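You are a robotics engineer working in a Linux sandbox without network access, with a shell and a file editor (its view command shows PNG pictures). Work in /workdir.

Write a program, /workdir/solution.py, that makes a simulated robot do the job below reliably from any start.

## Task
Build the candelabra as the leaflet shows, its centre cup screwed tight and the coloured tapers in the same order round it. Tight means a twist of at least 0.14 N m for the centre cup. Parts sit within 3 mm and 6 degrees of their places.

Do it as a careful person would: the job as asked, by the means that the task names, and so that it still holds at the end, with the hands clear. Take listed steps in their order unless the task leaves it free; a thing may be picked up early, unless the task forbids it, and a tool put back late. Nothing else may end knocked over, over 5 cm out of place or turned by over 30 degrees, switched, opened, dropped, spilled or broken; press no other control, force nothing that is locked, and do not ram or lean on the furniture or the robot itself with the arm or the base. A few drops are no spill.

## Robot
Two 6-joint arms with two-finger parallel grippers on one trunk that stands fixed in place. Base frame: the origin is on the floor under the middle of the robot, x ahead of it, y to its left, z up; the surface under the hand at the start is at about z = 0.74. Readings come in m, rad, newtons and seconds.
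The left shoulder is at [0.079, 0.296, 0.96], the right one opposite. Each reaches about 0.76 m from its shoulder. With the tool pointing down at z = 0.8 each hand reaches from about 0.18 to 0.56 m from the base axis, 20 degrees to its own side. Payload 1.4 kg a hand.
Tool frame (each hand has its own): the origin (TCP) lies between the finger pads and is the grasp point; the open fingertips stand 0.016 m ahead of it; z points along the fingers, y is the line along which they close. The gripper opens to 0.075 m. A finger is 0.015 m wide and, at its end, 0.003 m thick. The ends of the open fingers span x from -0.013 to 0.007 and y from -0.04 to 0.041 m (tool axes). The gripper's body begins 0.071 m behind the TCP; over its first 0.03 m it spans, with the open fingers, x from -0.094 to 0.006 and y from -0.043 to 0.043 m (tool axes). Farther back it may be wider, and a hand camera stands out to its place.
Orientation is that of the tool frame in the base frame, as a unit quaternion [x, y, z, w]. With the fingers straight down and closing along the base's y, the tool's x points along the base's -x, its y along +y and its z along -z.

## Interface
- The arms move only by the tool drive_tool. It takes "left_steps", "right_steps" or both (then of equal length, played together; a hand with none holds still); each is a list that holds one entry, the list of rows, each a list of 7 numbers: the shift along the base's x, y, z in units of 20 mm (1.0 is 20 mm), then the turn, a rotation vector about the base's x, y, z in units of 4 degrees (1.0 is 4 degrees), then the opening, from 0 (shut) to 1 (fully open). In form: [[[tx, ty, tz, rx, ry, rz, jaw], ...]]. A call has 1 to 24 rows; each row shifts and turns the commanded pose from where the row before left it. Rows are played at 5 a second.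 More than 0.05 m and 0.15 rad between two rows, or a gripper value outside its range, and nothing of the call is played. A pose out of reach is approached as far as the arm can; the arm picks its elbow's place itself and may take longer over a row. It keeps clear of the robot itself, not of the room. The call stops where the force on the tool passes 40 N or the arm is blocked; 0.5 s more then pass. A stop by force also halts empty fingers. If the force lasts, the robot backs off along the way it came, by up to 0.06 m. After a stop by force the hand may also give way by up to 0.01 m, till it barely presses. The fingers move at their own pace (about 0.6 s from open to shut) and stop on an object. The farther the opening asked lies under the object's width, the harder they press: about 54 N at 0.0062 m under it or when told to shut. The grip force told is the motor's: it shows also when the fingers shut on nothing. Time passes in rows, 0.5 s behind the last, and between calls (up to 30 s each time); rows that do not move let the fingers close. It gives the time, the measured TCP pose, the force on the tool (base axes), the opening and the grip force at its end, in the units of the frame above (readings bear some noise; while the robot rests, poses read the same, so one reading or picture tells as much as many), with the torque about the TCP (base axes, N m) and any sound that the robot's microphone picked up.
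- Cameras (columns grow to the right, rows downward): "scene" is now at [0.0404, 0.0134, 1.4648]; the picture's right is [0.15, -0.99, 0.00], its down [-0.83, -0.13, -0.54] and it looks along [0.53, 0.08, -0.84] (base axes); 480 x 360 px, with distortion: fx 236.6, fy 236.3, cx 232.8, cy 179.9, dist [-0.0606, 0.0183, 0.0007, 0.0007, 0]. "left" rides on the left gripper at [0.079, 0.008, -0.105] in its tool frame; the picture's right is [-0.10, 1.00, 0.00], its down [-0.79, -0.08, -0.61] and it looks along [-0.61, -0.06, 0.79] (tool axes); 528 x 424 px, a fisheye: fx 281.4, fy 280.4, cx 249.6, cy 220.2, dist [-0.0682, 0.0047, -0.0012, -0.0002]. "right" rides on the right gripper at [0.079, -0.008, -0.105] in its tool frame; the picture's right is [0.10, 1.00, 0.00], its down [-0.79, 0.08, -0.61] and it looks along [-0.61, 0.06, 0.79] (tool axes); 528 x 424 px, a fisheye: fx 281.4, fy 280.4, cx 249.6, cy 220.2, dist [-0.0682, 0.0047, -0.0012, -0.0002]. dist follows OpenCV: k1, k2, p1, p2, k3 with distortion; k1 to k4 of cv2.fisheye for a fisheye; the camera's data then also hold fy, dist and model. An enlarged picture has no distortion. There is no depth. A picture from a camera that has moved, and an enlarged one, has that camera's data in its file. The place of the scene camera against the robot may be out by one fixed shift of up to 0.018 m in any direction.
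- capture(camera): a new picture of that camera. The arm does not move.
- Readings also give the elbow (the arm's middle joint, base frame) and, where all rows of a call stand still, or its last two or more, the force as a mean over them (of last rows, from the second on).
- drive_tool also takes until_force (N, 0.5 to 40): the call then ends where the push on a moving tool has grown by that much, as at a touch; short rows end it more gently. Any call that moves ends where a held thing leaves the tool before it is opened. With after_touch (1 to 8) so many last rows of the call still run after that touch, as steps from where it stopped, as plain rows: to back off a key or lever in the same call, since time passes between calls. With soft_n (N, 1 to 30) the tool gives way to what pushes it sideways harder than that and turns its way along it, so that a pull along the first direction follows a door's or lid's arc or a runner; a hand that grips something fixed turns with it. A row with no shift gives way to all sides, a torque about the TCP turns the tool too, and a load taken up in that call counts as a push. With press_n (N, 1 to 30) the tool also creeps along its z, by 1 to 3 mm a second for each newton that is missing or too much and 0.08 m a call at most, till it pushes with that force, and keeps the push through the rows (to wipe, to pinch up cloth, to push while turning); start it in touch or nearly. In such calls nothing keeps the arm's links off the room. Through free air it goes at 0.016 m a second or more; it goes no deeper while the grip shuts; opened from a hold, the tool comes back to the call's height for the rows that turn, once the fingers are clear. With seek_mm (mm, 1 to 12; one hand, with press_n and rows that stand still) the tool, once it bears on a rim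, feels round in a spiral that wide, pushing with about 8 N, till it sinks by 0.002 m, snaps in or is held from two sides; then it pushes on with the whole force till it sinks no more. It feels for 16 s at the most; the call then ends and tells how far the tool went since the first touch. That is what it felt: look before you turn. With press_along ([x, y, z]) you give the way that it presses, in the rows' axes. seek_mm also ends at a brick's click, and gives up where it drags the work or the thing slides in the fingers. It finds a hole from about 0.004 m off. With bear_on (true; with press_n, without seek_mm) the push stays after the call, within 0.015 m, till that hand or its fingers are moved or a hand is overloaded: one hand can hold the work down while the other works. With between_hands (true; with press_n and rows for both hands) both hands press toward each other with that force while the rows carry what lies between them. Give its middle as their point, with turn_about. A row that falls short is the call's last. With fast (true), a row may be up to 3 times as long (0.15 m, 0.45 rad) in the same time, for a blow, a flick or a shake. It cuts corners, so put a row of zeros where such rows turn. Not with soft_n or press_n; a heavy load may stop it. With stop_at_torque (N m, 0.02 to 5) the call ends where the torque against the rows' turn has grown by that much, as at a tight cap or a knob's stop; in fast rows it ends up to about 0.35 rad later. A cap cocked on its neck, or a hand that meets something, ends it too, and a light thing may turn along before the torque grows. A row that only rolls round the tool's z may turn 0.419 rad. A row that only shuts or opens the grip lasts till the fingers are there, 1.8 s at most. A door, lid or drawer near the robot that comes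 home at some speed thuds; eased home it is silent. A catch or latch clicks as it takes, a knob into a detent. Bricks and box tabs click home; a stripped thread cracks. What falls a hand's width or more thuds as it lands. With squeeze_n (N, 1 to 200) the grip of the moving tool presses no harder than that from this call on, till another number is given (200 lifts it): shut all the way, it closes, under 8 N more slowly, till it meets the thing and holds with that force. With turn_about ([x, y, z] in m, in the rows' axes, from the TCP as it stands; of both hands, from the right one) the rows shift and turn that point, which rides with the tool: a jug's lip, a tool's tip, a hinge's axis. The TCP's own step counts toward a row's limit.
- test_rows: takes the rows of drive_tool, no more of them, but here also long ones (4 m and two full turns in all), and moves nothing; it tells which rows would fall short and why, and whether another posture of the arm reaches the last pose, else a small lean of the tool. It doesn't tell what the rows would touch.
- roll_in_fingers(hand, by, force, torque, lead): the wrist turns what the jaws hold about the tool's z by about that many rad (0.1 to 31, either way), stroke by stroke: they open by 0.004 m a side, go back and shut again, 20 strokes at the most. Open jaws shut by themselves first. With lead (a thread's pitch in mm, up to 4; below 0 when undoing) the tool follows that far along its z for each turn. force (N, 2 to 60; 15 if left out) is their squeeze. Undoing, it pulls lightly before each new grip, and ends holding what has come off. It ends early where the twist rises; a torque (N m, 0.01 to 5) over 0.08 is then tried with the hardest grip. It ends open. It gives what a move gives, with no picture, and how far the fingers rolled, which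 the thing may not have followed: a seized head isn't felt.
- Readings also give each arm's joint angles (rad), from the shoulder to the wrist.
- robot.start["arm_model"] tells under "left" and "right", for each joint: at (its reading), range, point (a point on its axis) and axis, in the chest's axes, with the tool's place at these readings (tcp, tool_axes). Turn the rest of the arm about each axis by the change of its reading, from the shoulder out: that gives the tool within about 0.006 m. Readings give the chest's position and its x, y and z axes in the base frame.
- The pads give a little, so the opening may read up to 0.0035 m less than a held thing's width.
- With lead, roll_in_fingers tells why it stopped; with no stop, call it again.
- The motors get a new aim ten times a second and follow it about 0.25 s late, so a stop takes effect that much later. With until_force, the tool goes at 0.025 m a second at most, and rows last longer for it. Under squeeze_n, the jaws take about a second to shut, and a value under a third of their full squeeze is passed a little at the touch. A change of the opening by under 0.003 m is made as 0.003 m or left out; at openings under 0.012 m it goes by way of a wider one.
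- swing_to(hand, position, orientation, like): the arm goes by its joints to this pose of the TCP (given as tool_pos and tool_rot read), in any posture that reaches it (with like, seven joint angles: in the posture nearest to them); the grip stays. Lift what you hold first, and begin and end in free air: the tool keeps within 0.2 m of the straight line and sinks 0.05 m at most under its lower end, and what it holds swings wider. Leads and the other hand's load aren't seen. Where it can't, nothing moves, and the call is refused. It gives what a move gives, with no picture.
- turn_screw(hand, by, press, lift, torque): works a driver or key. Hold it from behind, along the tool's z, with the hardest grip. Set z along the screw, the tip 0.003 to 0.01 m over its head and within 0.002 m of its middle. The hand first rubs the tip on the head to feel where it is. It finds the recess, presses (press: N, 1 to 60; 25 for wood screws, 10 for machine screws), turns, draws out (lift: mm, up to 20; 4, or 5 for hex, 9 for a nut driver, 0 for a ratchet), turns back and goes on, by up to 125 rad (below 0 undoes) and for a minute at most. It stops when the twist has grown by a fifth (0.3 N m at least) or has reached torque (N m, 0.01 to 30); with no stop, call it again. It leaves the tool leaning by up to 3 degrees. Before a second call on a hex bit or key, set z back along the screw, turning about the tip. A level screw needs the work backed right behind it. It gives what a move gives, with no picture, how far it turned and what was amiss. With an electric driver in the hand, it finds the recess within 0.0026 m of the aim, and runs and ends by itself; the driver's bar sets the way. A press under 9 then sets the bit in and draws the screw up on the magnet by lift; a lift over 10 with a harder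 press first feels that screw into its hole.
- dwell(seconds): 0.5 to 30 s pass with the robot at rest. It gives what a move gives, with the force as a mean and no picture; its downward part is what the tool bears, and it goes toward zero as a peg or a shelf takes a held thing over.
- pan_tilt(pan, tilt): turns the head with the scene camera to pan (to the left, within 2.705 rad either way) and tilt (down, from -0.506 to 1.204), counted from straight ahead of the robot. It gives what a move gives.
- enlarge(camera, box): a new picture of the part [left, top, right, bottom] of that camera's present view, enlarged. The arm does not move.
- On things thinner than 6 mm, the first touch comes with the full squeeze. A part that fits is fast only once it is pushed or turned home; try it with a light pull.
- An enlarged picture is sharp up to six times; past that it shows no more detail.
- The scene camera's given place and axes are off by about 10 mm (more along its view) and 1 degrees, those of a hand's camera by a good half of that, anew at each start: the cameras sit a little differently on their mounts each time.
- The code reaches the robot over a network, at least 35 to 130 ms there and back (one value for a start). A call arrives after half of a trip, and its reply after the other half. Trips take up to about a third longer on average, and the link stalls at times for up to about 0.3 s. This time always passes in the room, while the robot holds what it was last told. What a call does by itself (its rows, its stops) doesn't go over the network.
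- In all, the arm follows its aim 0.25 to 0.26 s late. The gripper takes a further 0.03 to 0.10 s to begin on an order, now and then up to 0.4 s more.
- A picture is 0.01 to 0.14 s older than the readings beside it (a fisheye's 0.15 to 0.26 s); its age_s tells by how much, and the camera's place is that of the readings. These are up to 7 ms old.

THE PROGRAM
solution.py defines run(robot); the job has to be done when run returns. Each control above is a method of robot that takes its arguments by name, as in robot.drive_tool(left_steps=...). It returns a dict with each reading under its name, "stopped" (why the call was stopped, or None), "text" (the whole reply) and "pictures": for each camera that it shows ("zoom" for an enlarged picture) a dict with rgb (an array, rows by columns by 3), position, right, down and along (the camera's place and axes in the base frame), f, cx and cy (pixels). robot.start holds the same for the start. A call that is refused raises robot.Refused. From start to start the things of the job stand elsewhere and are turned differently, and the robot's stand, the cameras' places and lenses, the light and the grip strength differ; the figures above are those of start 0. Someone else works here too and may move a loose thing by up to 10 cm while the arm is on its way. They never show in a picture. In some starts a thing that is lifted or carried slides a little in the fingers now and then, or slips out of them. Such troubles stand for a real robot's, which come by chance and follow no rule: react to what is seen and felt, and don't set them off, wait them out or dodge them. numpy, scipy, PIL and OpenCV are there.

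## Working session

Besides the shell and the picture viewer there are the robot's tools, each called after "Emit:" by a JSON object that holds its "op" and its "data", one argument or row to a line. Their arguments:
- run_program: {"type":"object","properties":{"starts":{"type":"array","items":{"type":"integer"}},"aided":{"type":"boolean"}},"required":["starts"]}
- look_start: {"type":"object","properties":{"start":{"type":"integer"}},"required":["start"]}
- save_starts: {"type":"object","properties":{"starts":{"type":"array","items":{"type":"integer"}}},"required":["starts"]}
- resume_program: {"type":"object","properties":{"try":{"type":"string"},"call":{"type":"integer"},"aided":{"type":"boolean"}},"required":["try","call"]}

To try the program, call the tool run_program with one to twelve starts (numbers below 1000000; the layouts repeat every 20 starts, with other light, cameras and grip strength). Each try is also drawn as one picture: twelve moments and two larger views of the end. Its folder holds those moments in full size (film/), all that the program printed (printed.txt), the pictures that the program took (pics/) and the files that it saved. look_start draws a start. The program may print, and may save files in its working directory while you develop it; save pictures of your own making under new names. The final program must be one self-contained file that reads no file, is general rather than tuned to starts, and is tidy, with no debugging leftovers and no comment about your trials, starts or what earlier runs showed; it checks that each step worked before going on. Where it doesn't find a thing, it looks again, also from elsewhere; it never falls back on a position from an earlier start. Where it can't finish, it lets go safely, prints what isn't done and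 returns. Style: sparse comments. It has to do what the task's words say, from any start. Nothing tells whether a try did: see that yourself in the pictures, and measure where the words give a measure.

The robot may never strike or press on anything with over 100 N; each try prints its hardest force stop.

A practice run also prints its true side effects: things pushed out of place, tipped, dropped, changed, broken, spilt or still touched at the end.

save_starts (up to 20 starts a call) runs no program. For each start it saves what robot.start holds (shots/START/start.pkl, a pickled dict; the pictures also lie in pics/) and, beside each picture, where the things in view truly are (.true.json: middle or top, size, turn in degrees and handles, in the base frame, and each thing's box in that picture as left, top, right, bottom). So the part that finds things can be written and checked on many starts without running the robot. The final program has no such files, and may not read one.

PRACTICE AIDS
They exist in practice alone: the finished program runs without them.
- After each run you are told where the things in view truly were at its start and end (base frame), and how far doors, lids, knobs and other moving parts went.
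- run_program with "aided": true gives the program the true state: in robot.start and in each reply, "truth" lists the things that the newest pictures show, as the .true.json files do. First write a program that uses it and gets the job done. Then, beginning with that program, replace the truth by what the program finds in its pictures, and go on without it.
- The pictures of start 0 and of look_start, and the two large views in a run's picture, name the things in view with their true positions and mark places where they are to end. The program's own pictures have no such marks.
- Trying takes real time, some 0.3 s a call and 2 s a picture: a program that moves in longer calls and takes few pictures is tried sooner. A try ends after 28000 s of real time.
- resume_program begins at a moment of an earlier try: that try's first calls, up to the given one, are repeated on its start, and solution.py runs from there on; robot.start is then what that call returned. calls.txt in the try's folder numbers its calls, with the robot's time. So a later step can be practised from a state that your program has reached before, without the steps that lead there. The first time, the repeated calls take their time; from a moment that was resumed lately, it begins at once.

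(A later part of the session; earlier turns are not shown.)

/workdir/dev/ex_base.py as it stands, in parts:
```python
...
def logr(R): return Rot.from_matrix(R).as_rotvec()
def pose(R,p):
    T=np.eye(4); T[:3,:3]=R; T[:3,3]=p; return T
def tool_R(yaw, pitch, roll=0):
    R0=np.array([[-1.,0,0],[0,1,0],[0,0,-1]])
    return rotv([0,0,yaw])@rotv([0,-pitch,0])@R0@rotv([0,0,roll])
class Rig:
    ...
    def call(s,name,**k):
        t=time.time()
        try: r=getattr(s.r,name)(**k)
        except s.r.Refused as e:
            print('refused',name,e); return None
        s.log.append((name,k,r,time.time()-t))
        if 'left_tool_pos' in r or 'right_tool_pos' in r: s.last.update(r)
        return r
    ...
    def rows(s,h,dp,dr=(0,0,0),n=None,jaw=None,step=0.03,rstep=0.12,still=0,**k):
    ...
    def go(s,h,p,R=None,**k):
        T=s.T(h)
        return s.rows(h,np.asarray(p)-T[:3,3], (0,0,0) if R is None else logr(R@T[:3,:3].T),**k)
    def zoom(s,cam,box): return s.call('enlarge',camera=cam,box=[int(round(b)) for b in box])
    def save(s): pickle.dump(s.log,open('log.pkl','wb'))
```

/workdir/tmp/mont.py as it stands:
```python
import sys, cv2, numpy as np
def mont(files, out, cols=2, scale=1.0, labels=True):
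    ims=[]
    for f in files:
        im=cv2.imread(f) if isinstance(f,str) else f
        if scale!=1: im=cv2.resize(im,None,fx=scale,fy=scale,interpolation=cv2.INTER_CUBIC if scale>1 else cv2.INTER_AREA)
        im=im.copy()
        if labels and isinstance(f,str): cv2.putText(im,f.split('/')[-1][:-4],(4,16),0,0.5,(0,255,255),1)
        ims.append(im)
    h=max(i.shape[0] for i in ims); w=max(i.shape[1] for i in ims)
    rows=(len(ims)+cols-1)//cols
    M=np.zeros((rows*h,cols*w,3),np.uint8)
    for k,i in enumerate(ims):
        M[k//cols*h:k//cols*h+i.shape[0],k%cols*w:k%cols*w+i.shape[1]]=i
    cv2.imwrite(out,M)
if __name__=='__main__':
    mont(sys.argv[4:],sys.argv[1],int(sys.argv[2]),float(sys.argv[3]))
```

```bash
cd /workdir; d=$(ls -d runs/* | tail -1); ls $d $d/pics; cat $d/printed.txt
```

```text
runs/004_start2:
calls.txt
film
film.png
log.pkl
pics
printed.txt
solution.py

runs/004_start2/pics:
000_left.json
000_left.png
000_right.json
000_right.png
000_scene.json
000_scene.png
040_left.json
040_left.png
041_scene.json
041_scene.png
042_zoom.json
042_zoom.png
045_left.json
045_left.png
046_zoom.json
046_zoom.png
047_scene.json
047_scene.png
048_zoom.json
048_zoom.png
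start [0.27   0.4533 1.0195] [ 0.9167 -0.1146  0.2292] [-0.1, -0.2, -0.5] 0.0 0.00
zero [0.2703 0.4532 1.0195] [ 0.9167 -0.1146  0.1146] [0.0, -0.9, -1.1] 0.8 0.80
t: 0.8
left_tool_pos: [0.2703, 0.4532, 1.0195]
left_tool_rot: [-0.001, 1.0, 0.008, 0.001]
left_contact_force: [0.0, -0.9, -1.1]
left_mean force: [-0.1, 0.21, 0.05]
left_torque: [0.01, 0.01, -0.03]
left_gripper_width: 0.0749
left_finger_force: 0.0
left_joint angles: [-0.536, 0.096, 0.0, 1.567, 1.47, 1.583, -0.532]
left_elbow: [0.0989, 0.3229, 1.223]
right_tool_pos: [0.256, -0.4724, 0.9758]
right_tool_rot: [0.001, 1.0, -0.007, -0.001]
right_contact_force: [-0.2, 0.1, 0.0]
right_mean force: [0.36, 0.07, 0.12]
right_torque: [-0.01, -0.01, -0.04]
right_gripper_width: 0.0749
right_finger_force: 0.0
right_joint angles: [-0.616, 0.084, 0.0, 1.756, 1.297, 1.585, -0.613]
right_elbow: [0.094, -0.3242, 1.223]
left joints allow a turn about the tool's z of: [1.571, -2.793]
chest position: [-0.0, 0.0, 0.9599]
chest axes: [[1.0, 0.0, 0.0], [0.0, 1.0, 0.0], [0.0, 0.0, 1.0]]
head pan, tilt: [0.143, 1.091]
dict_keys(['stopped', 'text', 't', 'left_tool_pos', 'left_tool_rot', 'left_contact_force', 'left_mean force', 'left_torque', 'left_gripper_width', 'left_finger_force', 'left_joint angles', 'left_elbow', 'right_tool_pos', 'right_tool_rot', 'right_contact_force', 'right_mean force', 'right_torque', 'right_gripper_width', 'right_finger_force', 'right_joint angles', 'right_elbow', "left joints allow a turn about the tool's z of", 'chest position', 'chest axes', 'head pan, tilt', 'pictures']) dict_keys([])
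zero [0.2703 0.4532 1.0195] [ 0.9167 -0.1146  0.1146] [0.0, 0.2, -0.6] 1.5 0.91
zero [0.2703 0.4532 1.0195] [ 0.9167 -0.1146  0.1146] [-0.3, 0.6, -0.4] 2.2 0.91
zero [0.2703 0.4532 1.0195] [ 0.9167 -0.1146  0.1146] [0.2, -0.4, 0.3] 3.0 0.91
+x1 [0.2707 0.4526 1.0196] [ 0.9167 -0.1146  0.1146] [0.5, -0.7, 0.1] 3.8 0.98
+x1 [0.2707 0.4529 1.0196] [ 0.9167 -0.1146  0.1146] [-1.1, -0.2, -0.1] 4.5 0.72
+x1 [0.2708 0.4526 1.0195] [ 0.9167 -0.1146  0.1146] [-1.2, 0.0, -1.4] 5.2 0.89
+x1 [0.2712 0.4524 1.0193] [ 0.9167 -0.1146  0.    ] [-1.4, -1.0, -0.8] 6.0 1.66
+x1 [0.2724 0.4529 1.019 ] [ 0.9167 -0.1146  0.    ] [-1.4, -1.7, -0.5] 6.7 0.84
+x1 [0.2729 0.4533 1.0188] [ 0.9167 -0.1146  0.    ] [-2.6, -1.9, -1.3] 7.5 0.85
-x1 [0.2729 0.4534 1.0188] [ 0.9167 -0.1146  0.    ] [-1.1, -0.2, -0.6] 8.2 0.75
-x1 [0.2728 0.4536 1.0189] [ 0.9167 -0.1146  0.    ] [-0.5, 1.1, -0.5] 9.0 0.80
-x1 [0.2728 0.4536 1.0189] [ 0.9167 -0.1146  0.    ] [-0.3, -0.3, -0.6] 9.7 0.78
-x1 [0.2724 0.4542 1.0193] [ 0.9167 -0.1146  0.2292] [0.4, 0.1, -0.5] 10.5 0.78
-x1 [0.2725 0.4542 1.0193] [ 0.9167 -0.1146  0.2292] [0.9, 0.2, -0.1] 11.2 1.60
-x1 [0.2723 0.4545 1.0193] [ 0.9167 -0.1146  0.2292] [0.5, 0.3, 0.2] 12.0 0.88
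+y1 [0.2717 0.4551 1.0191] [ 0.9167 -0.1146  0.3438] [1.1, 1.0, 0.6] 12.7 0.86
+y1 [0.2716 0.4552 1.019 ] [ 0.9167 -0.1146  0.3438] [0.5, 0.7, -0.9] 13.6 0.92
+y1 [0.2712 0.4561 1.0193] [ 0.9167 -0.1146  0.3438] [0.1, -0.6, 0.0] 14.4 0.97
+y1 [0.2705 0.4573 1.0193] [ 0.9167 -0.1146  0.3438] [0.7, -0.3, -0.3] 15.2 0.82
+y1 [0.2707 0.4578 1.0188] [0.9167 0.     0.3438] [-0.4, -1.2, 0.5] 15.9 0.77
+z1 [0.2706 0.4576 1.0188] [0.9167 0.     0.3438] [-0.5, -0.6, 0.0] 16.7 1.64
+z1 [0.2706 0.4575 1.0198] [ 0.9167 -0.1146  0.3438] [-1.3, -0.3, -1.3] 17.4 0.88
+z1 [0.2701 0.4577 1.0209] [0.9167 0.     0.3438] [-0.4, -0.5, -0.7] 18.2 0.85
+z1 [0.2706 0.4575 1.0229] [ 1.0313 -0.2292  0.3438] [-1.5, -0.4, -1.5] 18.9 0.94
+z1 [0.2705 0.4575 1.0244] [ 1.0313 -0.2292  0.3438] [-2.5, -0.9, -2.3] 19.6 0.86
-z1 [0.2705 0.458  1.0245] [ 1.0313 -0.2292  0.3438] [0.0, -1.0, 0.5] 20.4 0.89
-z1 [0.2708 0.4579 1.0245] [ 1.1459 -0.3438  0.2292] [0.0, -0.5, 0.9] 21.1 0.96
-z1 [0.2707 0.4575 1.0237] [ 1.0313 -0.2292  0.2292] [1.5, 0.4, 0.5] 21.9 1.76
-z1 [0.2705 0.4574 1.0236] [ 1.0313 -0.2292  0.2292] [0.6, -0.2, 1.0] 22.6 0.85
-z1 [0.2706 0.4579 1.0222] [ 1.0313 -0.2292  0.3438] [0.1, -0.6, 1.8] 23.4 0.82
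go .42 .30 .90 [0.4199 0.3011 0.9034] [ -0.5753 -17.6054  -0.3452] [1.0, 0.2, 0.4] 25.7 2.33
zero [0.42   0.3009 0.9032] [ -0.5753 -17.6054  -0.3452] [-1.3, 0.0, 0.8] 26.4 0.72
zero [0.42   0.3008 0.9031] [ -0.5754 -17.4921  -0.3452] [-0.4, 0.4, 0.5] 27.2 1.61
taken dict_keys(['stopped', 'text', 'taken', 'pictures'])
{'stopped': None, 'text': "left hand would fall short: row 1, 2 (row 1: the arm can't take that pose from this posture; short by 0.029 m and 0.0 rad; no clear posture reaches the last pose from here)", 'left hand would fall short': "row 1, 2 (row 1: the arm can't take that pose from this posture; short by 0.029 m and 0.0 rad; no clear posture reaches the last pose from here)", 'pictures': {}}
go .40 .12 .93 [0.3971 0.1243 0.9173] [ -7.2712 -26.0357 -32.7205] [-2.0, 0.6, -0.8] 29.3 2.03
t: 31.1
left_tool_pos: [0.3969, 0.1237, 0.9174]
left_tool_rot: [0.281, 0.931, -0.063, 0.222]
left_contact_force: [-1.3, 0.1, -0.7]
left_mean force: [-0.36, -0.08, -0.77]
left_torque: [0.02, -0.02, 0.02]
left_gripper_width: 0.0749
left_finger_force: 0.0
left_joint angles: [0.475, 0.185, 0.0, 1.895, 0.595, 1.527, -0.101]
left_elbow: [0.121, 0.2691, 1.219]
right_tool_pos: [0.2561, -0.4724, 0.9759]
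right_tool_rot: [0.001, 1.0, -0.007, -0.001]
right_contact_force: [0.0, -0.9, -0.8]
right_mean force: [0.2, -0.17, -0.02]
right_torque: [0.02, 0.02, -0.03]
right_gripper_width: 0.0749
right_finger_force: 0.0
right_joint angles: [-0.616, 0.084, 0.0, 1.756, 1.297, 1.585, -0.613]
right_elbow: [0.094, -0.3242, 1.223]
chest position: [-0.0, 0.0, 0.9599]
chest axes: [[1.0, 0.0, 0.0], [0.0, 1.0, 0.0], [0.0, 0.0, 1.0]]
head pan, tilt: [0.143, 1.091]
[('start', 0), ('drive_tool', 0.8), ('drive_tool', 0.91), ('drive_tool', 0.91), ('drive_tool', 0.91), ('drive_tool', 0.98), ('drive_tool', 0.72), ('drive_tool', 0.89), ('drive_tool', 1.66), ('drive_tool', 0.84), ('drive_tool', 0.85), ('drive_tool', 0.75), ('drive_tool', 0.8), ('drive_tool', 0.78), ('drive_tool', 0.78), ('drive_tool', 1.6), ('drive_tool', 0.88), ('drive_tool', 0.86), ('drive_tool', 0.92), ('drive_tool', 0.97), ('drive_tool', 0.82), ('drive_tool', 0.77), ('drive_tool', 1.64), ('drive_tool', 0.88), ('drive_tool', 0.85), ('drive_tool', 0.94), ('drive_tool', 0.86), ('drive_tool', 0.89), ('drive_tool', 0.96), ('drive_tool', 1.76), ('drive_tool', 0.85), ('drive_tool', 0.82), ('drive_tool', 2.33), ('drive_tool', 0.72), ('drive_tool', 1.61), ('capture', 2.17), ('capture', 1.03), ('enlarge', 1.08), ('test_rows', 0.22), ('drive_tool', 2.03), ('capture', 2.32), ('enlarge', 2.16), ('capture', 1.35), ('enlarge', 1.14), ('dwell', 1.71)]
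```

```bash
cd /workdir/runs/004_start2/pics; python3 /workdir/tmp/mont.py /workdir/tmp/a.png 3 1.2 040_left.png 041_scene.png 042_zoom.png 045_left.png 046_zoom.png 048_zoom.png; cat 046_zoom.json; cat 045_left.json
```

```text
{"position": [0.3026, 0.1954, 0.9759], "right": [0.6179, 0.7847, 0.0504], "down": [0.3128, -0.3042, 0.8997], "along": [0.7214, -0.5402, -0.4334], "f": 524.0, "cx": 262.8, "cy": 324.0, "age_s": 0.238}{"position": [0.3026, 0.1953, 0.9758], "right": [0.6177, 0.7848, 0.0507], "down": [0.313, -0.3045, 0.8996], "along": [0.7215, -0.5398, -0.4337], "f": 281.4, "cx": 249.6, "cy": 220.2, "fy": 280.4, "dist": [-0.0682, 0.0047, -0.0012, -0.0002], "model": "fisheye", "age_s": 0.212}
```

View /workdir/tmp/a.png

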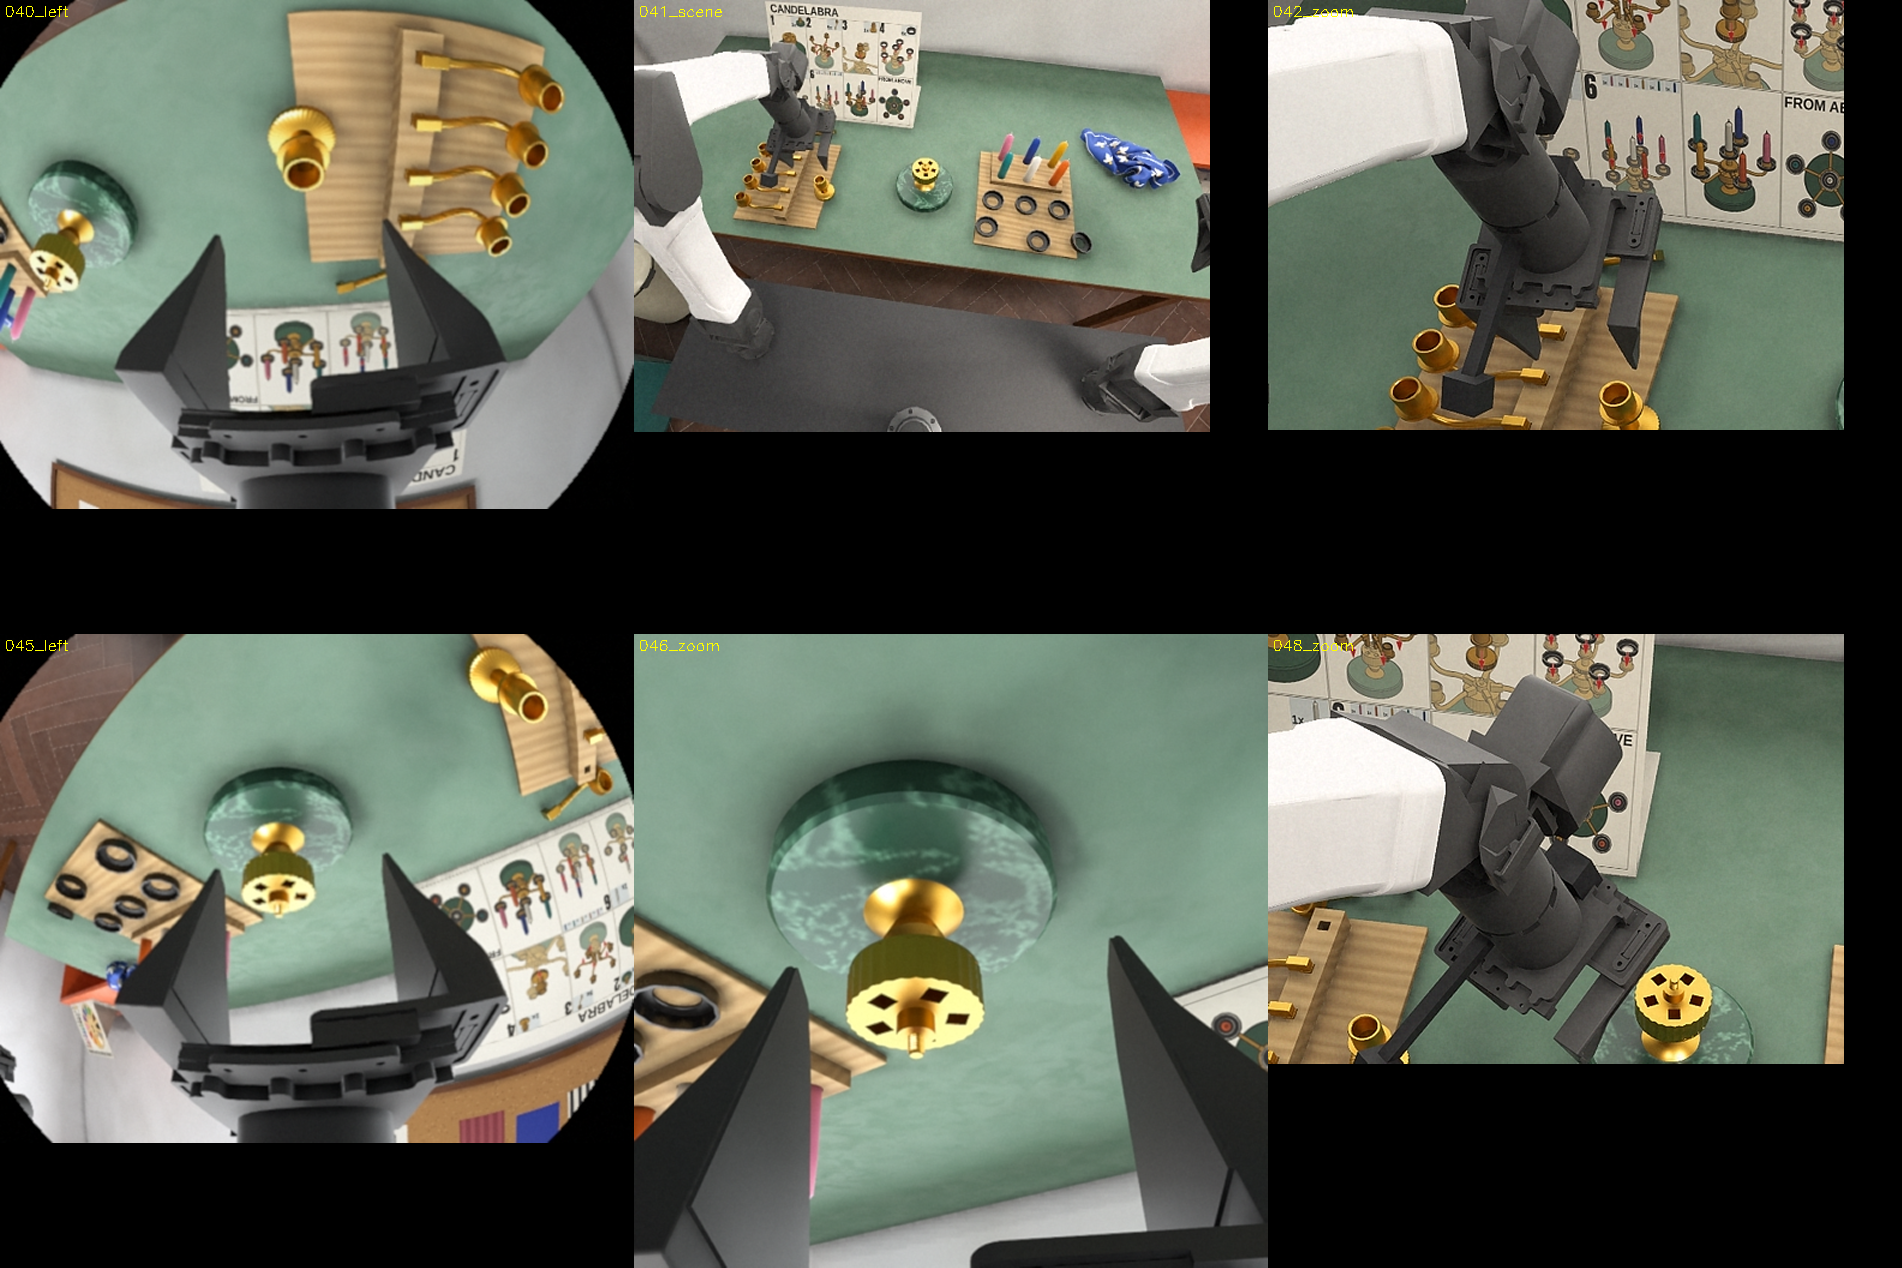

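```bash
cd /workdir; cat >> dev/ex_base.py <<'E'
def cam_R(p): return np.array([p['right'],p['down'],p['along']]).T
def project(p,X):
    c=(np.atleast_2d(X)-p['position'])@cam_R(p)
    x=c[:,:2]/c[:,2:3]
    if p.get('model')=='fisheye':
        r=np.hypot(c[:,0],c[:,1])+1e-12; th=np.arctan2(r,c[:,2]); k=p['dist']
        x=c[:,:2]/r[:,None]*(th*(1+k[0]*th**2+k[1]*th**4+k[2]*th**6+k[3]*th**8))[:,None]
    elif p.get('model')=='radial':
        r2=(x**2).sum(1); k=p['dist']; x=x*(1+k[0]*r2+k[1]*r2**2)[:,None]
    return x*[p['f'],p.get('fy',p['f'])]+[p['cx'],p['cy']]
def box_at(p,X,w):
    u,v=project(p,X)[0]; H,W=p['rgb'].shape[:2]; h=w*H/W
    u=min(max(u,w/2),W-w/2); v=min(max(v,h/2),H-h/2)
    return [u-w/2,v-h/2,u+w/2,v+h/2]
def park(g):
    for h,sg in (('left',1),('right',-1)):
        a=1.1*sg
        g.go(h,[0.06+0.24*math.cos(a),0.3*sg+0.24*math.sin(a),1.0],tool_R(a,0),step=0.045,rstep=0.14)
E
cat dev/ex_base.py > solution.py; cat >> solution.py <<'E'
def run(robot):
    g=Rig(robot); park(g)
    r=g.call('pan_tilt',pan=0.1,tilt=0.95)
    r=g.call('capture',camera='scene'); p=r['pictures']['scene']; tr=r['truth']
    arms=[t for t in tr if t['name']=='candelabra arm']; foot=[t for t in tr if 'foot' in t['name']][0]
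    rack=[t for t in arms if t['tilt']==3]
    c=np.mean([t['centre'] for t in arms],0)
    g.zoom('scene',box_at(p,[0.77,c[1]-0.1,0.88],160))
    g.zoom('scene',box_at(p,foot['centre'],72))
    g.zoom('scene',box_at(p,c+[0,-0.04,0],160))
    tp=np.mean([t['centre'] for t in tr if 'taper' in t['name']],0)
    g.zoom('scene',box_at(p,tp+[-0.08,0,-0.02],150))
    for t in [t for t in arms if t['tilt']!=3]+rack[1:2]:
        g.zoom('scene',box_at(p,t['centre'],64))
    g.save()
E
```

```text
(no output)
```

Emit:
{"op": "run_program", "data": {
  "starts": [7,12,13,14],
  "aided": true
}}

```text
start 7: the program ran to its end; ended at 7 s after 10 calls; force stops 0; side effects: none; picture: runs/005_start7/film.png
truly, at the start (base frame, m): candelabra foot middle [0.49, 0.117, 0.794], turned 33.0 degrees; candelabra arm middle [0.278, 0.438, 0.753], turned 71.0 degrees; candelabra arm middle [0.418, 0.438, 0.78], turned 100.0 degrees; candelabra arm middle [0.469, 0.447, 0.78], turned 100.0 degrees; candelabra arm middle [0.521, 0.456, 0.78], turned 100.0 degrees; candelabra arm middle [0.572, 0.465, 0.78], turned 100.0 degrees; drip dish middle [0.333, -0.083, 0.753], turned 152.0 degrees; blue taper middle [0.558, -0.22, 0.807], turned -92.0 degrees; drip dish middle [0.34, -0.181, 0.754], turned -94.0 degrees; teal taper middle [0.5, -0.15, 0.807], turned -92.0 degrees; drip dish middle [0.547, -0.348, 0.754], turned 73.0 degrees; yellow taper middle [0.555, -0.288, 0.807], turned -92.0 degrees; drip dish middle [0.47, -0.094, 0.754], turned 172.0 degrees; orange taper middle [0.495, -0.286, 0.807], turned -92.0 degrees; drip dish middle [0.423, -0.215, 0.754], turned -92.0 degrees; pink taper middle [0.56, -0.152, 0.807], turned -92.0 degrees
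truly, at the end (base frame, m): candelabra foot middle [0.49, 0.117, 0.794], turned 33.0 degrees; candelabra arm middle [0.278, 0.438, 0.753], turned 71.0 degrees; candelabra arm middle [0.418, 0.438, 0.78], turned 100.0 degrees; candelabra arm middle [0.469, 0.447, 0.78], turned 100.0 degrees; candelabra arm middle [0.521, 0.456, 0.78], turned 100.0 degrees; candelabra arm middle [0.572, 0.465, 0.78], turned 100.0 degrees; drip dish middle [0.333, -0.083, 0.753], turned 152.0 degrees; blue taper middle [0.558, -0.22, 0.807], turned -92.0 degrees; drip dish middle [0.34, -0.181, 0.754], turned -94.0 degrees; teal taper middle [0.5, -0.15, 0.807], turned -92.0 degrees; drip dish middle [0.547, -0.348, 0.754], turned 73.0 degrees; yellow taper middle [0.555, -0.288, 0.807], turned -92.0 degrees; drip dish middle [0.47, -0.094, 0.754], turned 172.0 degrees; orange taper middle [0.495, -0.286, 0.807], turned -92.0 degrees; drip dish middle [0.423, -0.215, 0.754], turned -92.0 degrees; pink taper middle [0.56, -0.152, 0.807], turned -92.0 degrees

start 12: the program ran to its end; ended at 6 s after 10 calls; force stops 0; side effects: none; picture: runs/005_start12/film.png
truly, at the start (base frame, m): candelabra foot middle [0.483, -0.031, 0.794], turned -76.0 degrees; candelabra arm middle [0.321, 0.357, 0.753], turned -44.0 degrees; candelabra arm middle [0.471, 0.359, 0.78], turned 89.0 degrees; candelabra arm middle [0.523, 0.358, 0.78], turned 89.0 degrees; candelabra arm middle [0.575, 0.356, 0.78], turned 89.0 degrees; candelabra arm middle [0.627, 0.355, 0.78], turned 89.0 degrees; drip dish middle [0.383, -0.184, 0.753], turned 39.0 degrees; blue taper middle [0.61, -0.315, 0.807], turned -90.0 degrees; drip dish middle [0.39, -0.315, 0.754], turned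 -90.0 degrees; teal taper middle [0.55, -0.247, 0.807], turned -90.0 degrees; drip dish middle [0.393, -0.421, 0.754], turned 55.0 degrees; yellow taper middle [0.61, -0.383, 0.807], turned -90.0 degrees; drip dish middle [0.542, -0.181, 0.752], turned 166.0 degrees; orange taper middle [0.55, -0.383, 0.807], turned -90.0 degrees; drip dish middle [0.475, -0.315, 0.754], turned -90.0 degrees; pink taper middle [0.61, -0.247, 0.807], turned -90.0 degrees
truly, at the end (base frame, m): candelabra foot middle [0.483, -0.031, 0.794], turned -76.0 degrees; candelabra arm middle [0.321, 0.357, 0.753], turned -44.0 degrees; candelabra arm middle [0.471, 0.359, 0.78], turned 89.0 degrees; candelabra arm middle [0.523, 0.358, 0.78], turned 89.0 degrees; candelabra arm middle [0.575, 0.356, 0.78], turned 89.0 degrees; candelabra arm middle [0.627, 0.355, 0.78], turned 89.0 degrees; drip dish middle [0.383, -0.184, 0.753], turned 39.0 degrees; blue taper middle [0.61, -0.315, 0.807], turned -90.0 degrees; drip dish middle [0.39, -0.315, 0.754], turned -90.0 degrees; teal taper middle [0.55, -0.247, 0.807], turned -90.0 degrees; drip dish middle [0.393, -0.421, 0.754], turned 55.0 degrees; yellow taper middle [0.61, -0.383, 0.807], turned -90.0 degrees; drip dish middle [0.542, -0.181, 0.752], turned 166.0 degrees; orange taper middle [0.55, -0.383, 0.807], turned -90.0 degrees; drip dish middle [0.475, -0.315, 0.754], turned -90.0 degrees; pink taper middle [0.61, -0.247, 0.807], turned -90.0 degrees

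start 13: the program ran to its end; ended at 6 s after 11 calls; force stops 0; side effects: none; picture: runs/005_start13/film.png
truly, at the start (base frame, m): candelabra foot middle [0.469, 0.126, 0.794], turned 169.0 degrees; candelabra arm middle [0.308, 0.452, 0.78], turned 89.0 degrees; candelabra arm middle [0.359, 0.451, 0.78], turned 89.0 degrees; candelabra arm middle [0.411, 0.45, 0.78], turned 89.0 degrees; candelabra arm middle [0.53, 0.52, 0.758], turned -99.0 degrees; candelabra arm middle [0.591, 0.296, 0.765], turned 76.0 degrees; drip dish middle [0.348, -0.052, 0.754], turned 179.0 degrees; blue taper middle [0.556, -0.168, 0.807], turned -91.0 degrees; drip dish middle [0.336, -0.165, 0.754], turned -91.0 degrees; teal taper middle [0.497, -0.099, 0.807], turned -91.0 degrees; drip dish middle [0.331, -0.269, 0.754], turned -145.0 degrees; yellow taper middle [0.555, -0.236, 0.807], turned -91.0 degrees; drip dish middle [0.422, -0.081, 0.754], turned -91.0 degrees; orange taper middle [0.495, -0.235, 0.807], turned -91.0 degrees; drip dish middle [0.425, -0.206, 0.754], turned -95.0 degrees; pink taper middle [0.557, -0.1, 0.807], turned -91.0 degrees
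truly, at the end (base frame, m): candelabra foot middle [0.469, 0.126, 0.794], turned 169.0 degrees; candelabra arm middle [0.308, 0.452, 0.78], turned 89.0 degrees; candelabra arm middle [0.359, 0.451, 0.78], turned 89.0 degrees; candelabra arm middle [0.411, 0.45, 0.78], turned 89.0 degrees; candelabra arm middle [0.53, 0.52, 0.758], turned -99.0 degrees; candelabra arm middle [0.591, 0.296, 0.765], turned 76.0 degrees; drip dish middle [0.348, -0.052, 0.754], turned 179.0 degrees; blue taper middle [0.556, -0.168, 0.807], turned -91.0 degrees; drip dish middle [0.336, -0.165, 0.754], turned -91.0 degrees; teal taper middle [0.497, -0.099, 0.807], turned -91.0 degrees; drip dish middle [0.331, -0.269, 0.754], turned -145.0 degrees; yellow taper middle [0.555, -0.236, 0.807], turned -91.0 degrees; drip dish middle [0.422, -0.081, 0.754], turned -91.0 degrees; orange taper middle [0.495, -0.235, 0.807], turned -91.0 degrees; drip dish middle [0.425, -0.206, 0.754], turned -95.0 degrees; pink taper middle [0.557, -0.1, 0.807], turned -91.0 degrees

start 14: the program ran to its end; ended at 6 s after 11 calls; force stops 0; side effects: none; picture: runs/005_start14/film.png
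truly, at the start (base frame, m): candelabra foot middle [0.506, 0.02, 0.794], turned 127.0 degrees; candelabra arm middle [0.357, 0.354, 0.759], turned -26.0 degrees; candelabra arm middle [0.435, 0.354, 0.78], turned 85.0 degrees; candelabra arm middle [0.487, 0.35, 0.78], turned 85.0 degrees; candelabra arm middle [0.538, 0.345, 0.78], turned 85.0 degrees; candelabra arm middle [0.671, 0.319, 0.753], turned -116.0 degrees; drip dish middle [0.378, -0.257, 0.754], turned -88.0 degrees; blue taper middle [0.601, -0.333, 0.807], turned -88.0 degrees; drip dish middle [0.381, -0.342, 0.754], turned -88.0 degrees; teal taper middle [0.538, -0.267, 0.807], turned -88.0 degrees; drip dish middle [0.385, -0.427, 0.754], turned -88.0 degrees; yellow taper middle [0.604, -0.401, 0.807], turned -88.0 degrees; drip dish middle [0.511, -0.203, 0.752], turned -146.0 degrees; orange taper middle [0.544, -0.403, 0.807], turned -88.0 degrees; drip dish middle [0.466, -0.338, 0.754], turned -88.0 degrees; pink taper middle [0.598, -0.265, 0.807], turned -88.0 degrees
truly, at the end (base frame, m): candelabra foot middle [0.506, 0.02, 0.794], turned 127.0 degrees; candelabra arm middle [0.357, 0.354, 0.759], turned -26.0 degrees; candelabra arm middle [0.435, 0.354, 0.78], turned 85.0 degrees; candelabra arm middle [0.487, 0.35, 0.78], turned 85.0 degrees; candelabra arm middle [0.538, 0.345, 0.78], turned 85.0 degrees; candelabra arm middle [0.671, 0.319, 0.753], turned -116.0 degrees; drip dish middle [0.378, -0.257, 0.754], turned -88.0 degrees; blue taper middle [0.601, -0.333, 0.807], turned -88.0 degrees; drip dish middle [0.381, -0.342, 0.754], turned -88.0 degrees; teal taper middle [0.538, -0.267, 0.807], turned -88.0 degrees; drip dish middle [0.385, -0.427, 0.754], turned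 -88.0 degrees; yellow taper middle [0.604, -0.401, 0.807], turned -88.0 degrees; drip dish middle [0.511, -0.203, 0.752], turned -146.0 degrees; orange taper middle [0.544, -0.403, 0.807], turned -88.0 degrees; drip dish middle [0.466, -0.338, 0.754], turned -88.0 degrees; pink taper middle [0.598, -0.265, 0.807], turned -88.0 degrees
```

```bash
cd /workdir; ls runs; for d in $(ls -d runs/* | tail -4); do stat -c '%y %n' $d/solution.py $d/log.pkl; done
```

```text
002_start1
003_start2
004_start2
005_start12
005_start13
005_start14
005_start7
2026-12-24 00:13:07.944945699 +0000 runs/005_start12/solution.py
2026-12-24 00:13:22.380504594 +0000 runs/005_start12/log.pkl
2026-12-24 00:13:11.057364056 +0000 runs/005_start13/solution.py
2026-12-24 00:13:25.644938639 +0000 runs/005_start13/log.pkl
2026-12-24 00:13:02.064547793 +0000 runs/005_start14/solution.py
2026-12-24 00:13:17.839315652 +0000 runs/005_start14/log.pkl
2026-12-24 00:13:07.361875302 +0000 runs/005_start7/solution.py
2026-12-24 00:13:22.764153939 +0000 runs/005_start7/log.pkl
```

```bash
cd /workdir
cd runs; python3 ../tmp/mont.py ../tmp/a.png 4 1 $(for s in 7 12 13 14; do ls 005_start$s/pics/*zoom.png | sed -n 1p; done) $(for s in 7 12 13 14; do ls 005_start$s/pics/*zoom.png | sed -n 3p; done) ; python3 ../tmp/mont.py ../tmp/b.png 3 1.33 $(for s in 7 12 13 14; do ls 005_start$s/pics/*zoom.png | sed -n '5,$p'; done | head -9)
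```

```text
(no output)
```

View /workdir/tmp/a.png

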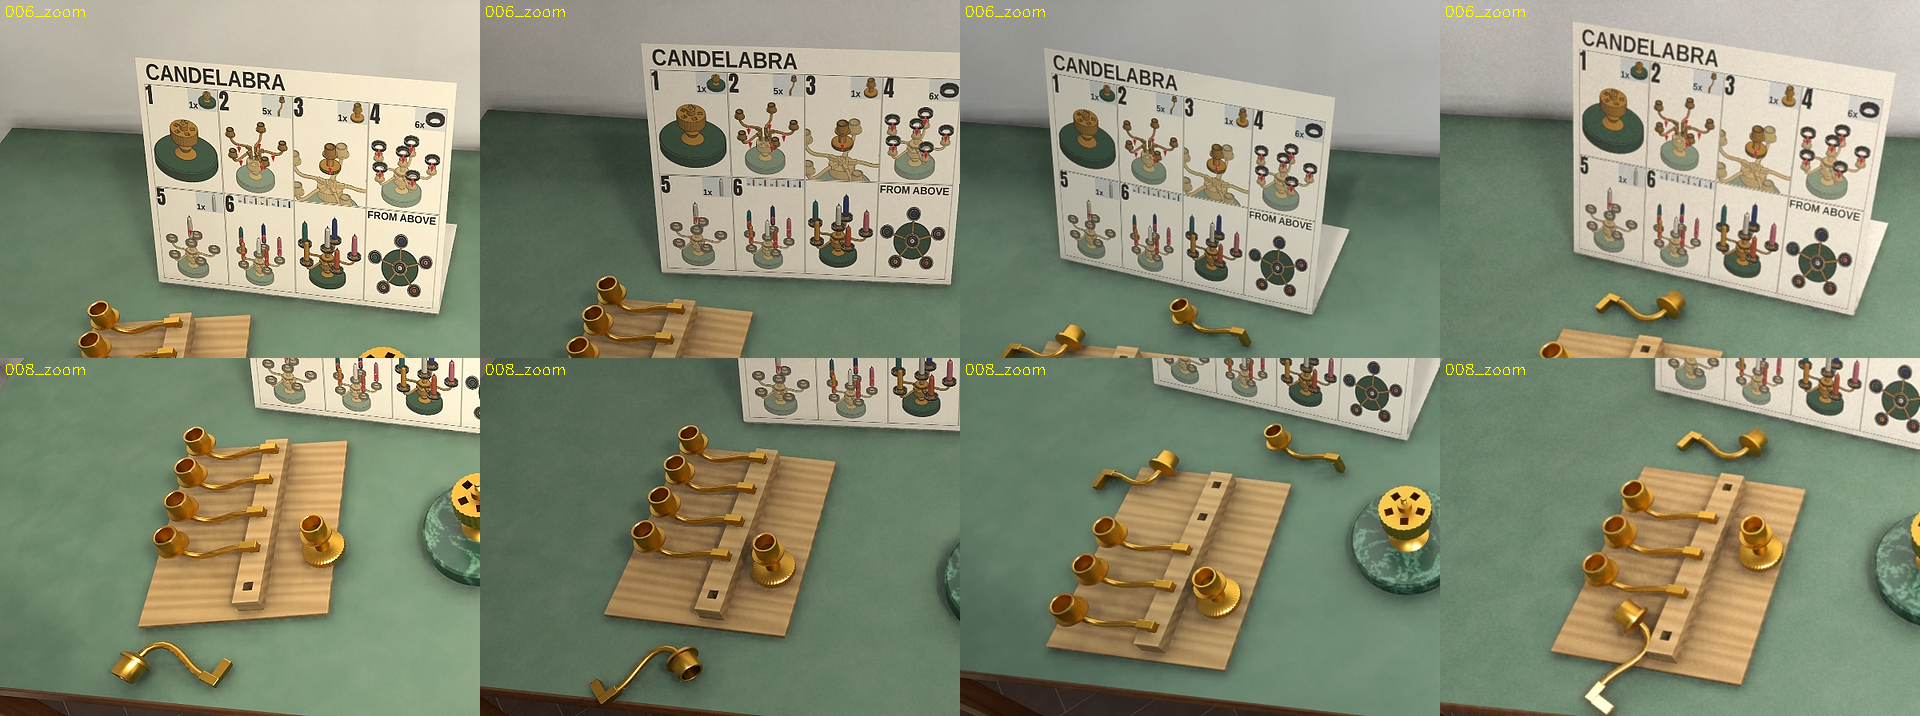

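View /workdir/tmp/b.png

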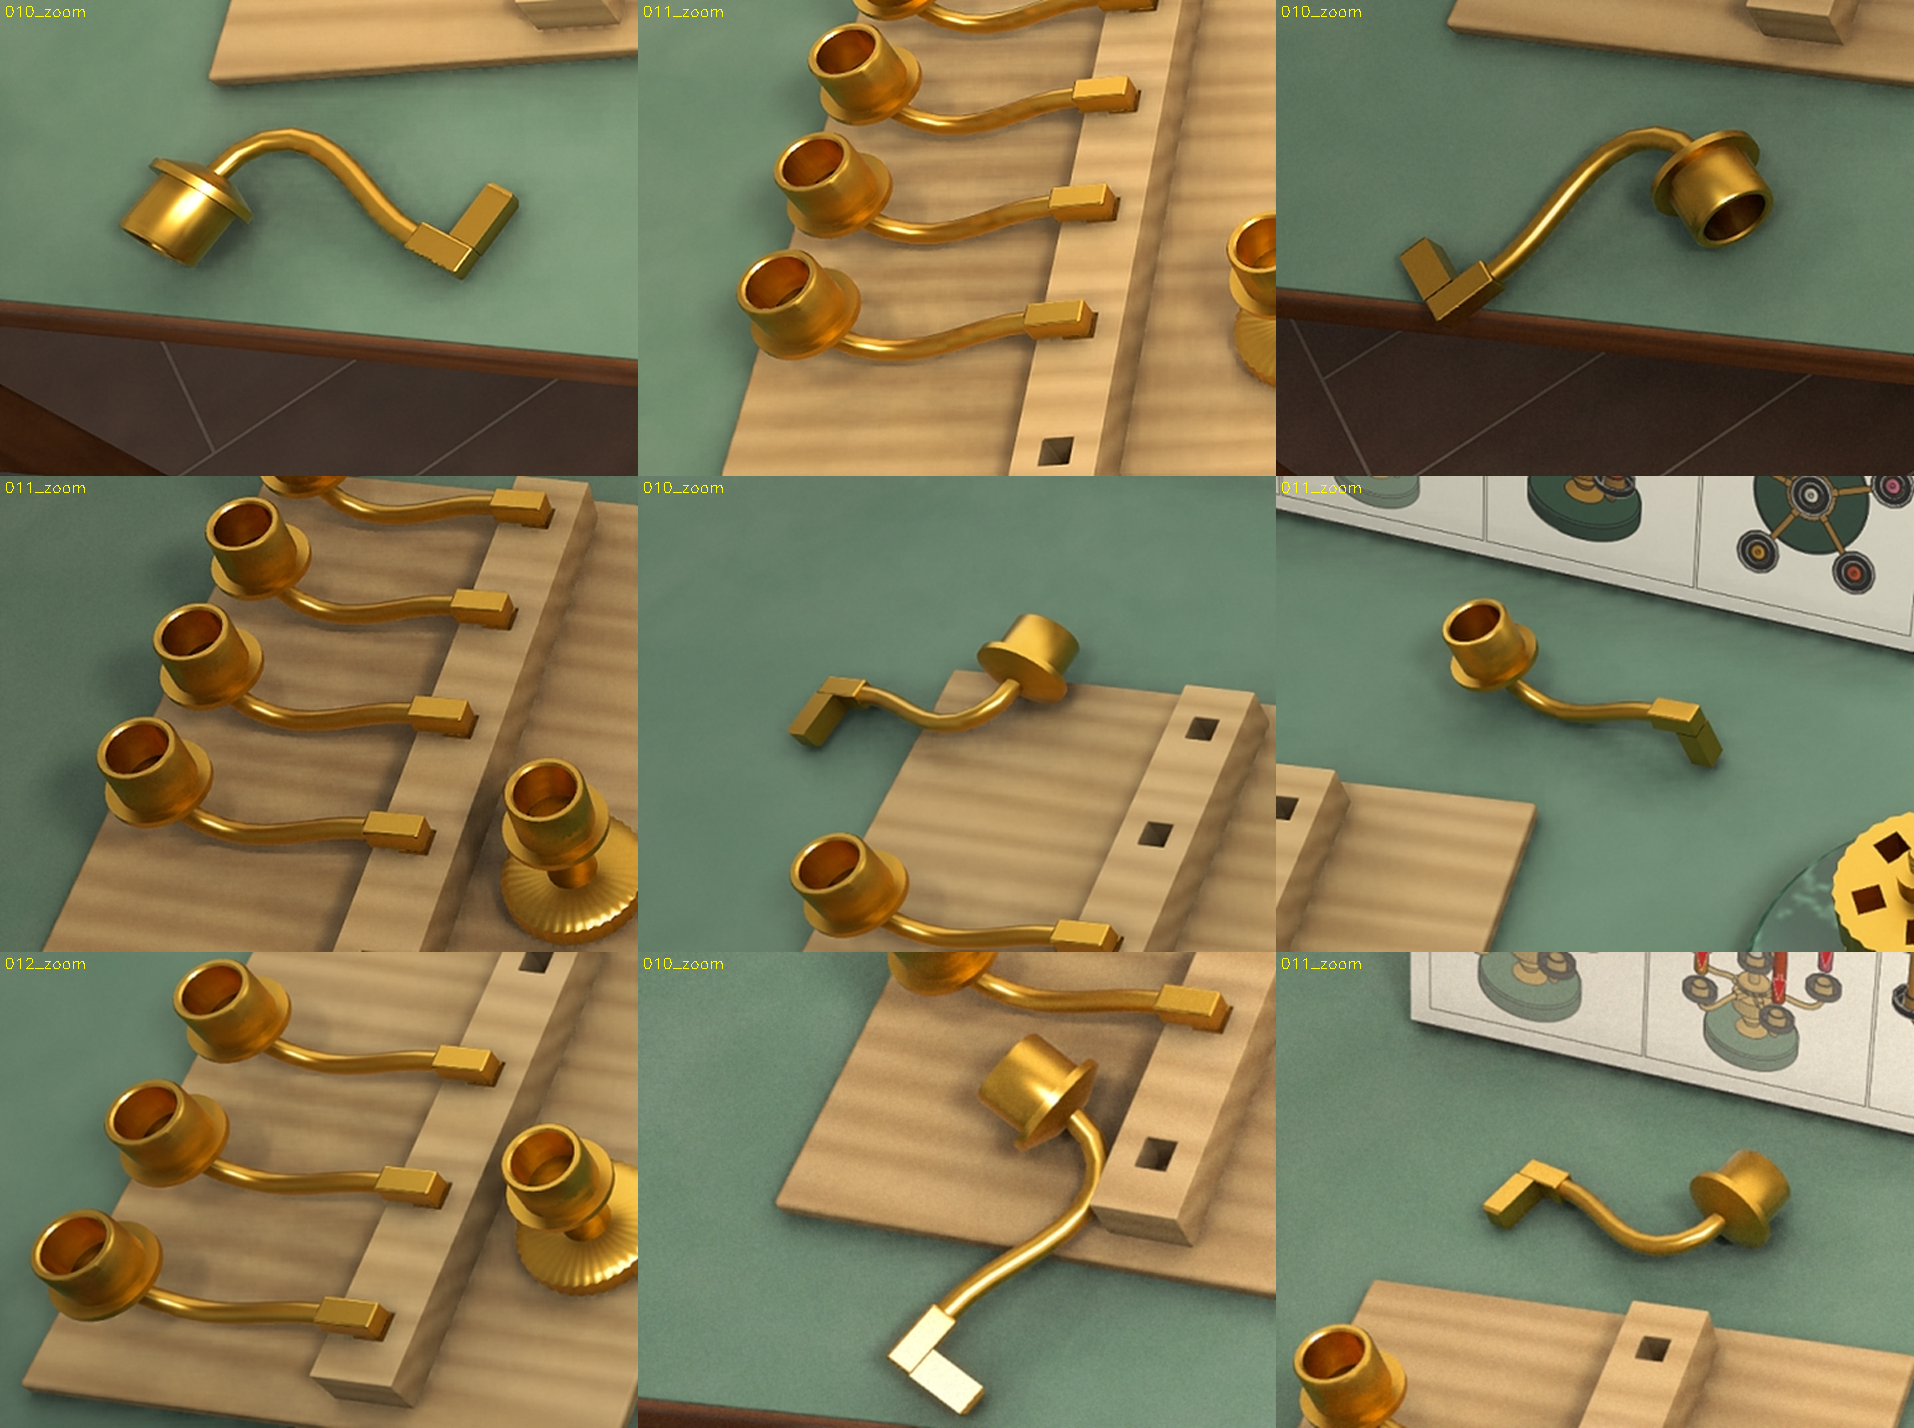

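```bash
cd /workdir; cat > tmp/t.py <<'E'
import sys; sys.path.insert(0,'dev')
from ex_base import *
for i in range(0,20,2):
    s=pickle.load(open(f'shots/{i}/start.pkl','rb'))
    for h in ('left',):
        T=pose(Rot.from_quat(s[h+'_tool_rot']).as_matrix(), s[h+'_tool_pos']); p=s['pictures'][h]
        C=np.linalg.inv(T)@pose(cam_R(p),p['position'])
        sc=s['pictures']['scene']
        print(i,h,C[:3,3],C[:3,2].round(2),C[:3,0].round(2),p['f'],p['cx'],p['cy'],p['rgb'].shape[:2],'| scene',sc['f'],sc['position'],s['head pan, tilt'])
L=pickle.load(open('runs/004_start2/log.pkl','rb'))
for n,k,r,t in L:
    for c,p in r['pictures'].items():
        if c=='zoom': print(k, project(p,[[0.497,0.048,0.848]]))
E
python3 tmp/t.py
```

```text
0 left [ 0.079   0.0081 -0.1053] [-0.61 -0.06  0.79] [-0.1  1.   0. ] 281.4 249.6 220.2 (424, 528) | scene 236.6 [0.0404 0.0134 1.4648] [0.154, 1.002]
2 left [ 0.079   0.0083 -0.1054] [-0.61 -0.06  0.79] [-0.1  1.   0. ] 281.4 249.6 220.2 (424, 528) | scene 264.4 [0.0322 0.0113 1.4574] [0.143, 1.091]
4 left [ 0.0794  0.0086 -0.1053] [-0.61 -0.06  0.79] [-0.1  1.  -0. ] 281.4 249.6 220.2 (424, 528) | scene 242.3 [0.0396 0.0076 1.4634] [0.089, 1.018]
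6 left [ 0.0783  0.0083 -0.1054] [-0.61 -0.06  0.79] [-0.1  1.   0. ] 281.4 249.6 220.2 (424, 528) | scene 230.5 [0.0374 0.0118 1.4618] [0.14, 1.037]
8 left [ 0.0797  0.0083 -0.1052] [-0.61 -0.06  0.79] [-0.1  1.  -0. ] 281.4 249.6 220.2 (424, 528) | scene 205.4 [0.0406 0.0192 1.4661] [0.218, 0.986]
10 left [ 0.0789  0.0079 -0.1049] [-0.61 -0.06  0.79] [-0.1  1.  -0. ] 281.4 249.6 220.2 (424, 528) | scene 201.5 [0.0379 0.0056 1.4617] [0.066, 1.037]
12 left [ 0.0788  0.0087 -0.1055] [-0.61 -0.06  0.79] [-0.1  1.   0. ] 281.4 249.6 220.2 (424, 528) | scene 236.7 [0.0394 0.0036 1.4629] [0.042, 1.023]
14 left [ 0.079   0.0082 -0.105 ] [-0.61 -0.06  0.79] [-0.1  1.  -0. ] 281.4 249.6 220.2 (424, 528) | scene 245.4 [ 0.0447 -0.0064  1.4684] [-0.07, 0.962]
16 left [ 0.0789  0.0072 -0.1052] [-0.61 -0.06  0.79] [-0.1  1.   0. ] 281.4 249.6 220.2 (424, 528) | scene 226.3 [0.0441 0.0085 1.4679] [0.094, 0.967]
18 left [ 0.0789  0.0084 -0.1053] [-0.61 -0.06  0.79] [-0.1  1.  -0. ] 281.4 249.6 220.2 (424, 528) | scene 210.6 [0.0388 0.0084 1.4628] [0.099, 1.026]
{'camera': 'scene', 'box': [60, 40, 220, 160]} [[544.2344 284.5554]]
{'camera': 'left', 'box': [130, 100, 370, 290]} [[259.01  306.062]]
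{'camera': 'scene', 'box': [130, 40, 290, 160]} [[338.7985 283.4197]]
```

```bash
cd /workdir; cat dev/ex_base.py > solution.py; cat >> solution.py <<'E'
def run(robot):
    g=Rig(robot); h='left'
    def show(tag,h='left'):
        T=g.T(h); print(tag, T[:3,3], np.degrees(logr(T[:3,:3]@tool_R(0,0).T)).round(1), g.last[h+'_contact_force'], g.last[h+'_torque'], g.last[h+'_gripper_width'], g.last[h+'_finger_force'])
    r=g.call('capture',camera='scene'); sc=r['pictures']['scene']
    B=[130,110,370,303]
    # gripper from the scene camera
    g.go(h,[0.30,0.12,1.05],tool_R(-1.4,1.45,0),step=0.04); g.go(h,[0.30,0.12,1.05],tool_R(-1.4,1.45,0))
    g.zoom('scene',box_at(sc,[0.29,0.19,1.05],220))
    g.go(h,[0.30,0.12,1.05],tool_R(-1.4,1.45,1.0)); g.zoom('scene',box_at(sc,[0.29,0.19,1.05],220))
    g.go(h,[0.30,0.12,1.05],tool_R(-1.4,1.45,-0.55)); g.zoom('scene',box_at(sc,[0.29,0.19,1.05],220))
    g.rows(h,[0,0,0],jaw=0); g.zoom('scene',box_at(sc,[0.29,0.19,1.05],220))
    g.go(h,[0.30,0.12,1.05],tool_R(-1.4,1.45,1.0)); g.zoom('scene',box_at(sc,[0.29,0.19,1.05],220))
    g.go(h,[0.30,0.18,1.0],tool_R(-0.6,0.3,0)); show('closed'); g.zoom(h,B)
    g.rows(h,[0,0,0],jaw=0.4); show('.4'); g.zoom(h,B)
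    g.rows(h,[0,0,0],jaw=1); g.zoom(h,B)
    # views of the centre cup and rack
    g.go(h,[0.40,0.29,0.87],tool_R(0,0.6)); g.zoom(h,B)
    g.go(h,[0.33,0.47,0.88],tool_R(0.1,0.6)); g.zoom(h,[130,60,430,300])
    g.go(h,[0.36,0.40,0.90],tool_R(0.0,0.3)); g.zoom(h,[100,40,400,280])
    g.go(h,[0.40,0.12,0.95],tool_R(-0.55,0.5))
    R=tool_R(-0.55,0.55); c=np.array([0.497,0.048,0.812])-0.008*R[:,1]+[0,0,0.012]
    g.go(h,c-0.07*R[:,2]+[0,0,0.01],R); g.go(h,c-0.07*R[:,2]+[0,0,0.01],R); show('pre'); g.zoom(h,B)
    g.go(h,c,R,step=0.01); show('in'); g.zoom(h,B)
    g.rows(h,[0,0,0],jaw=0); show('shut'); g.zoom(h,B)
    g.rows(h,[-0.05,0.03,0],step=0.005); show('pull'); g.rows(h,[-0.05,0.03,0],step=0.005); show('pull')
    g.rows(h,[0,0,0],[0,0,0.7],rstep=0.05); show('turn'); g.zoom(h,B)
    g.rows(h,[0,0,0.03],step=0.005); show('lift');g.rows(h,[0,0,0.02],step=0.005); show('lift'); g.zoom(h,B); g.rows(h,[0,0,-0.05],step=0.005); show('down')
    g.rows(h,[0,0,0],jaw=1); show('open'); g.rows(h,[0,0,0.1]); g.go(h,[0.27,0.45,1.0],tool_R(0.5,0))
    h='right'
    g.go(h,[0.36,-0.24,0.84],tool_R(0.1,0.35)); g.zoom(h,B)
    g.go(h,[0.46,-0.22,0.89],tool_R(0.1,0.7)); g.zoom(h,[100,70,400,310])
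    g.rows(h,[-0.1,0,0.1])
    g.save()
E
```

```text
(no output)
```

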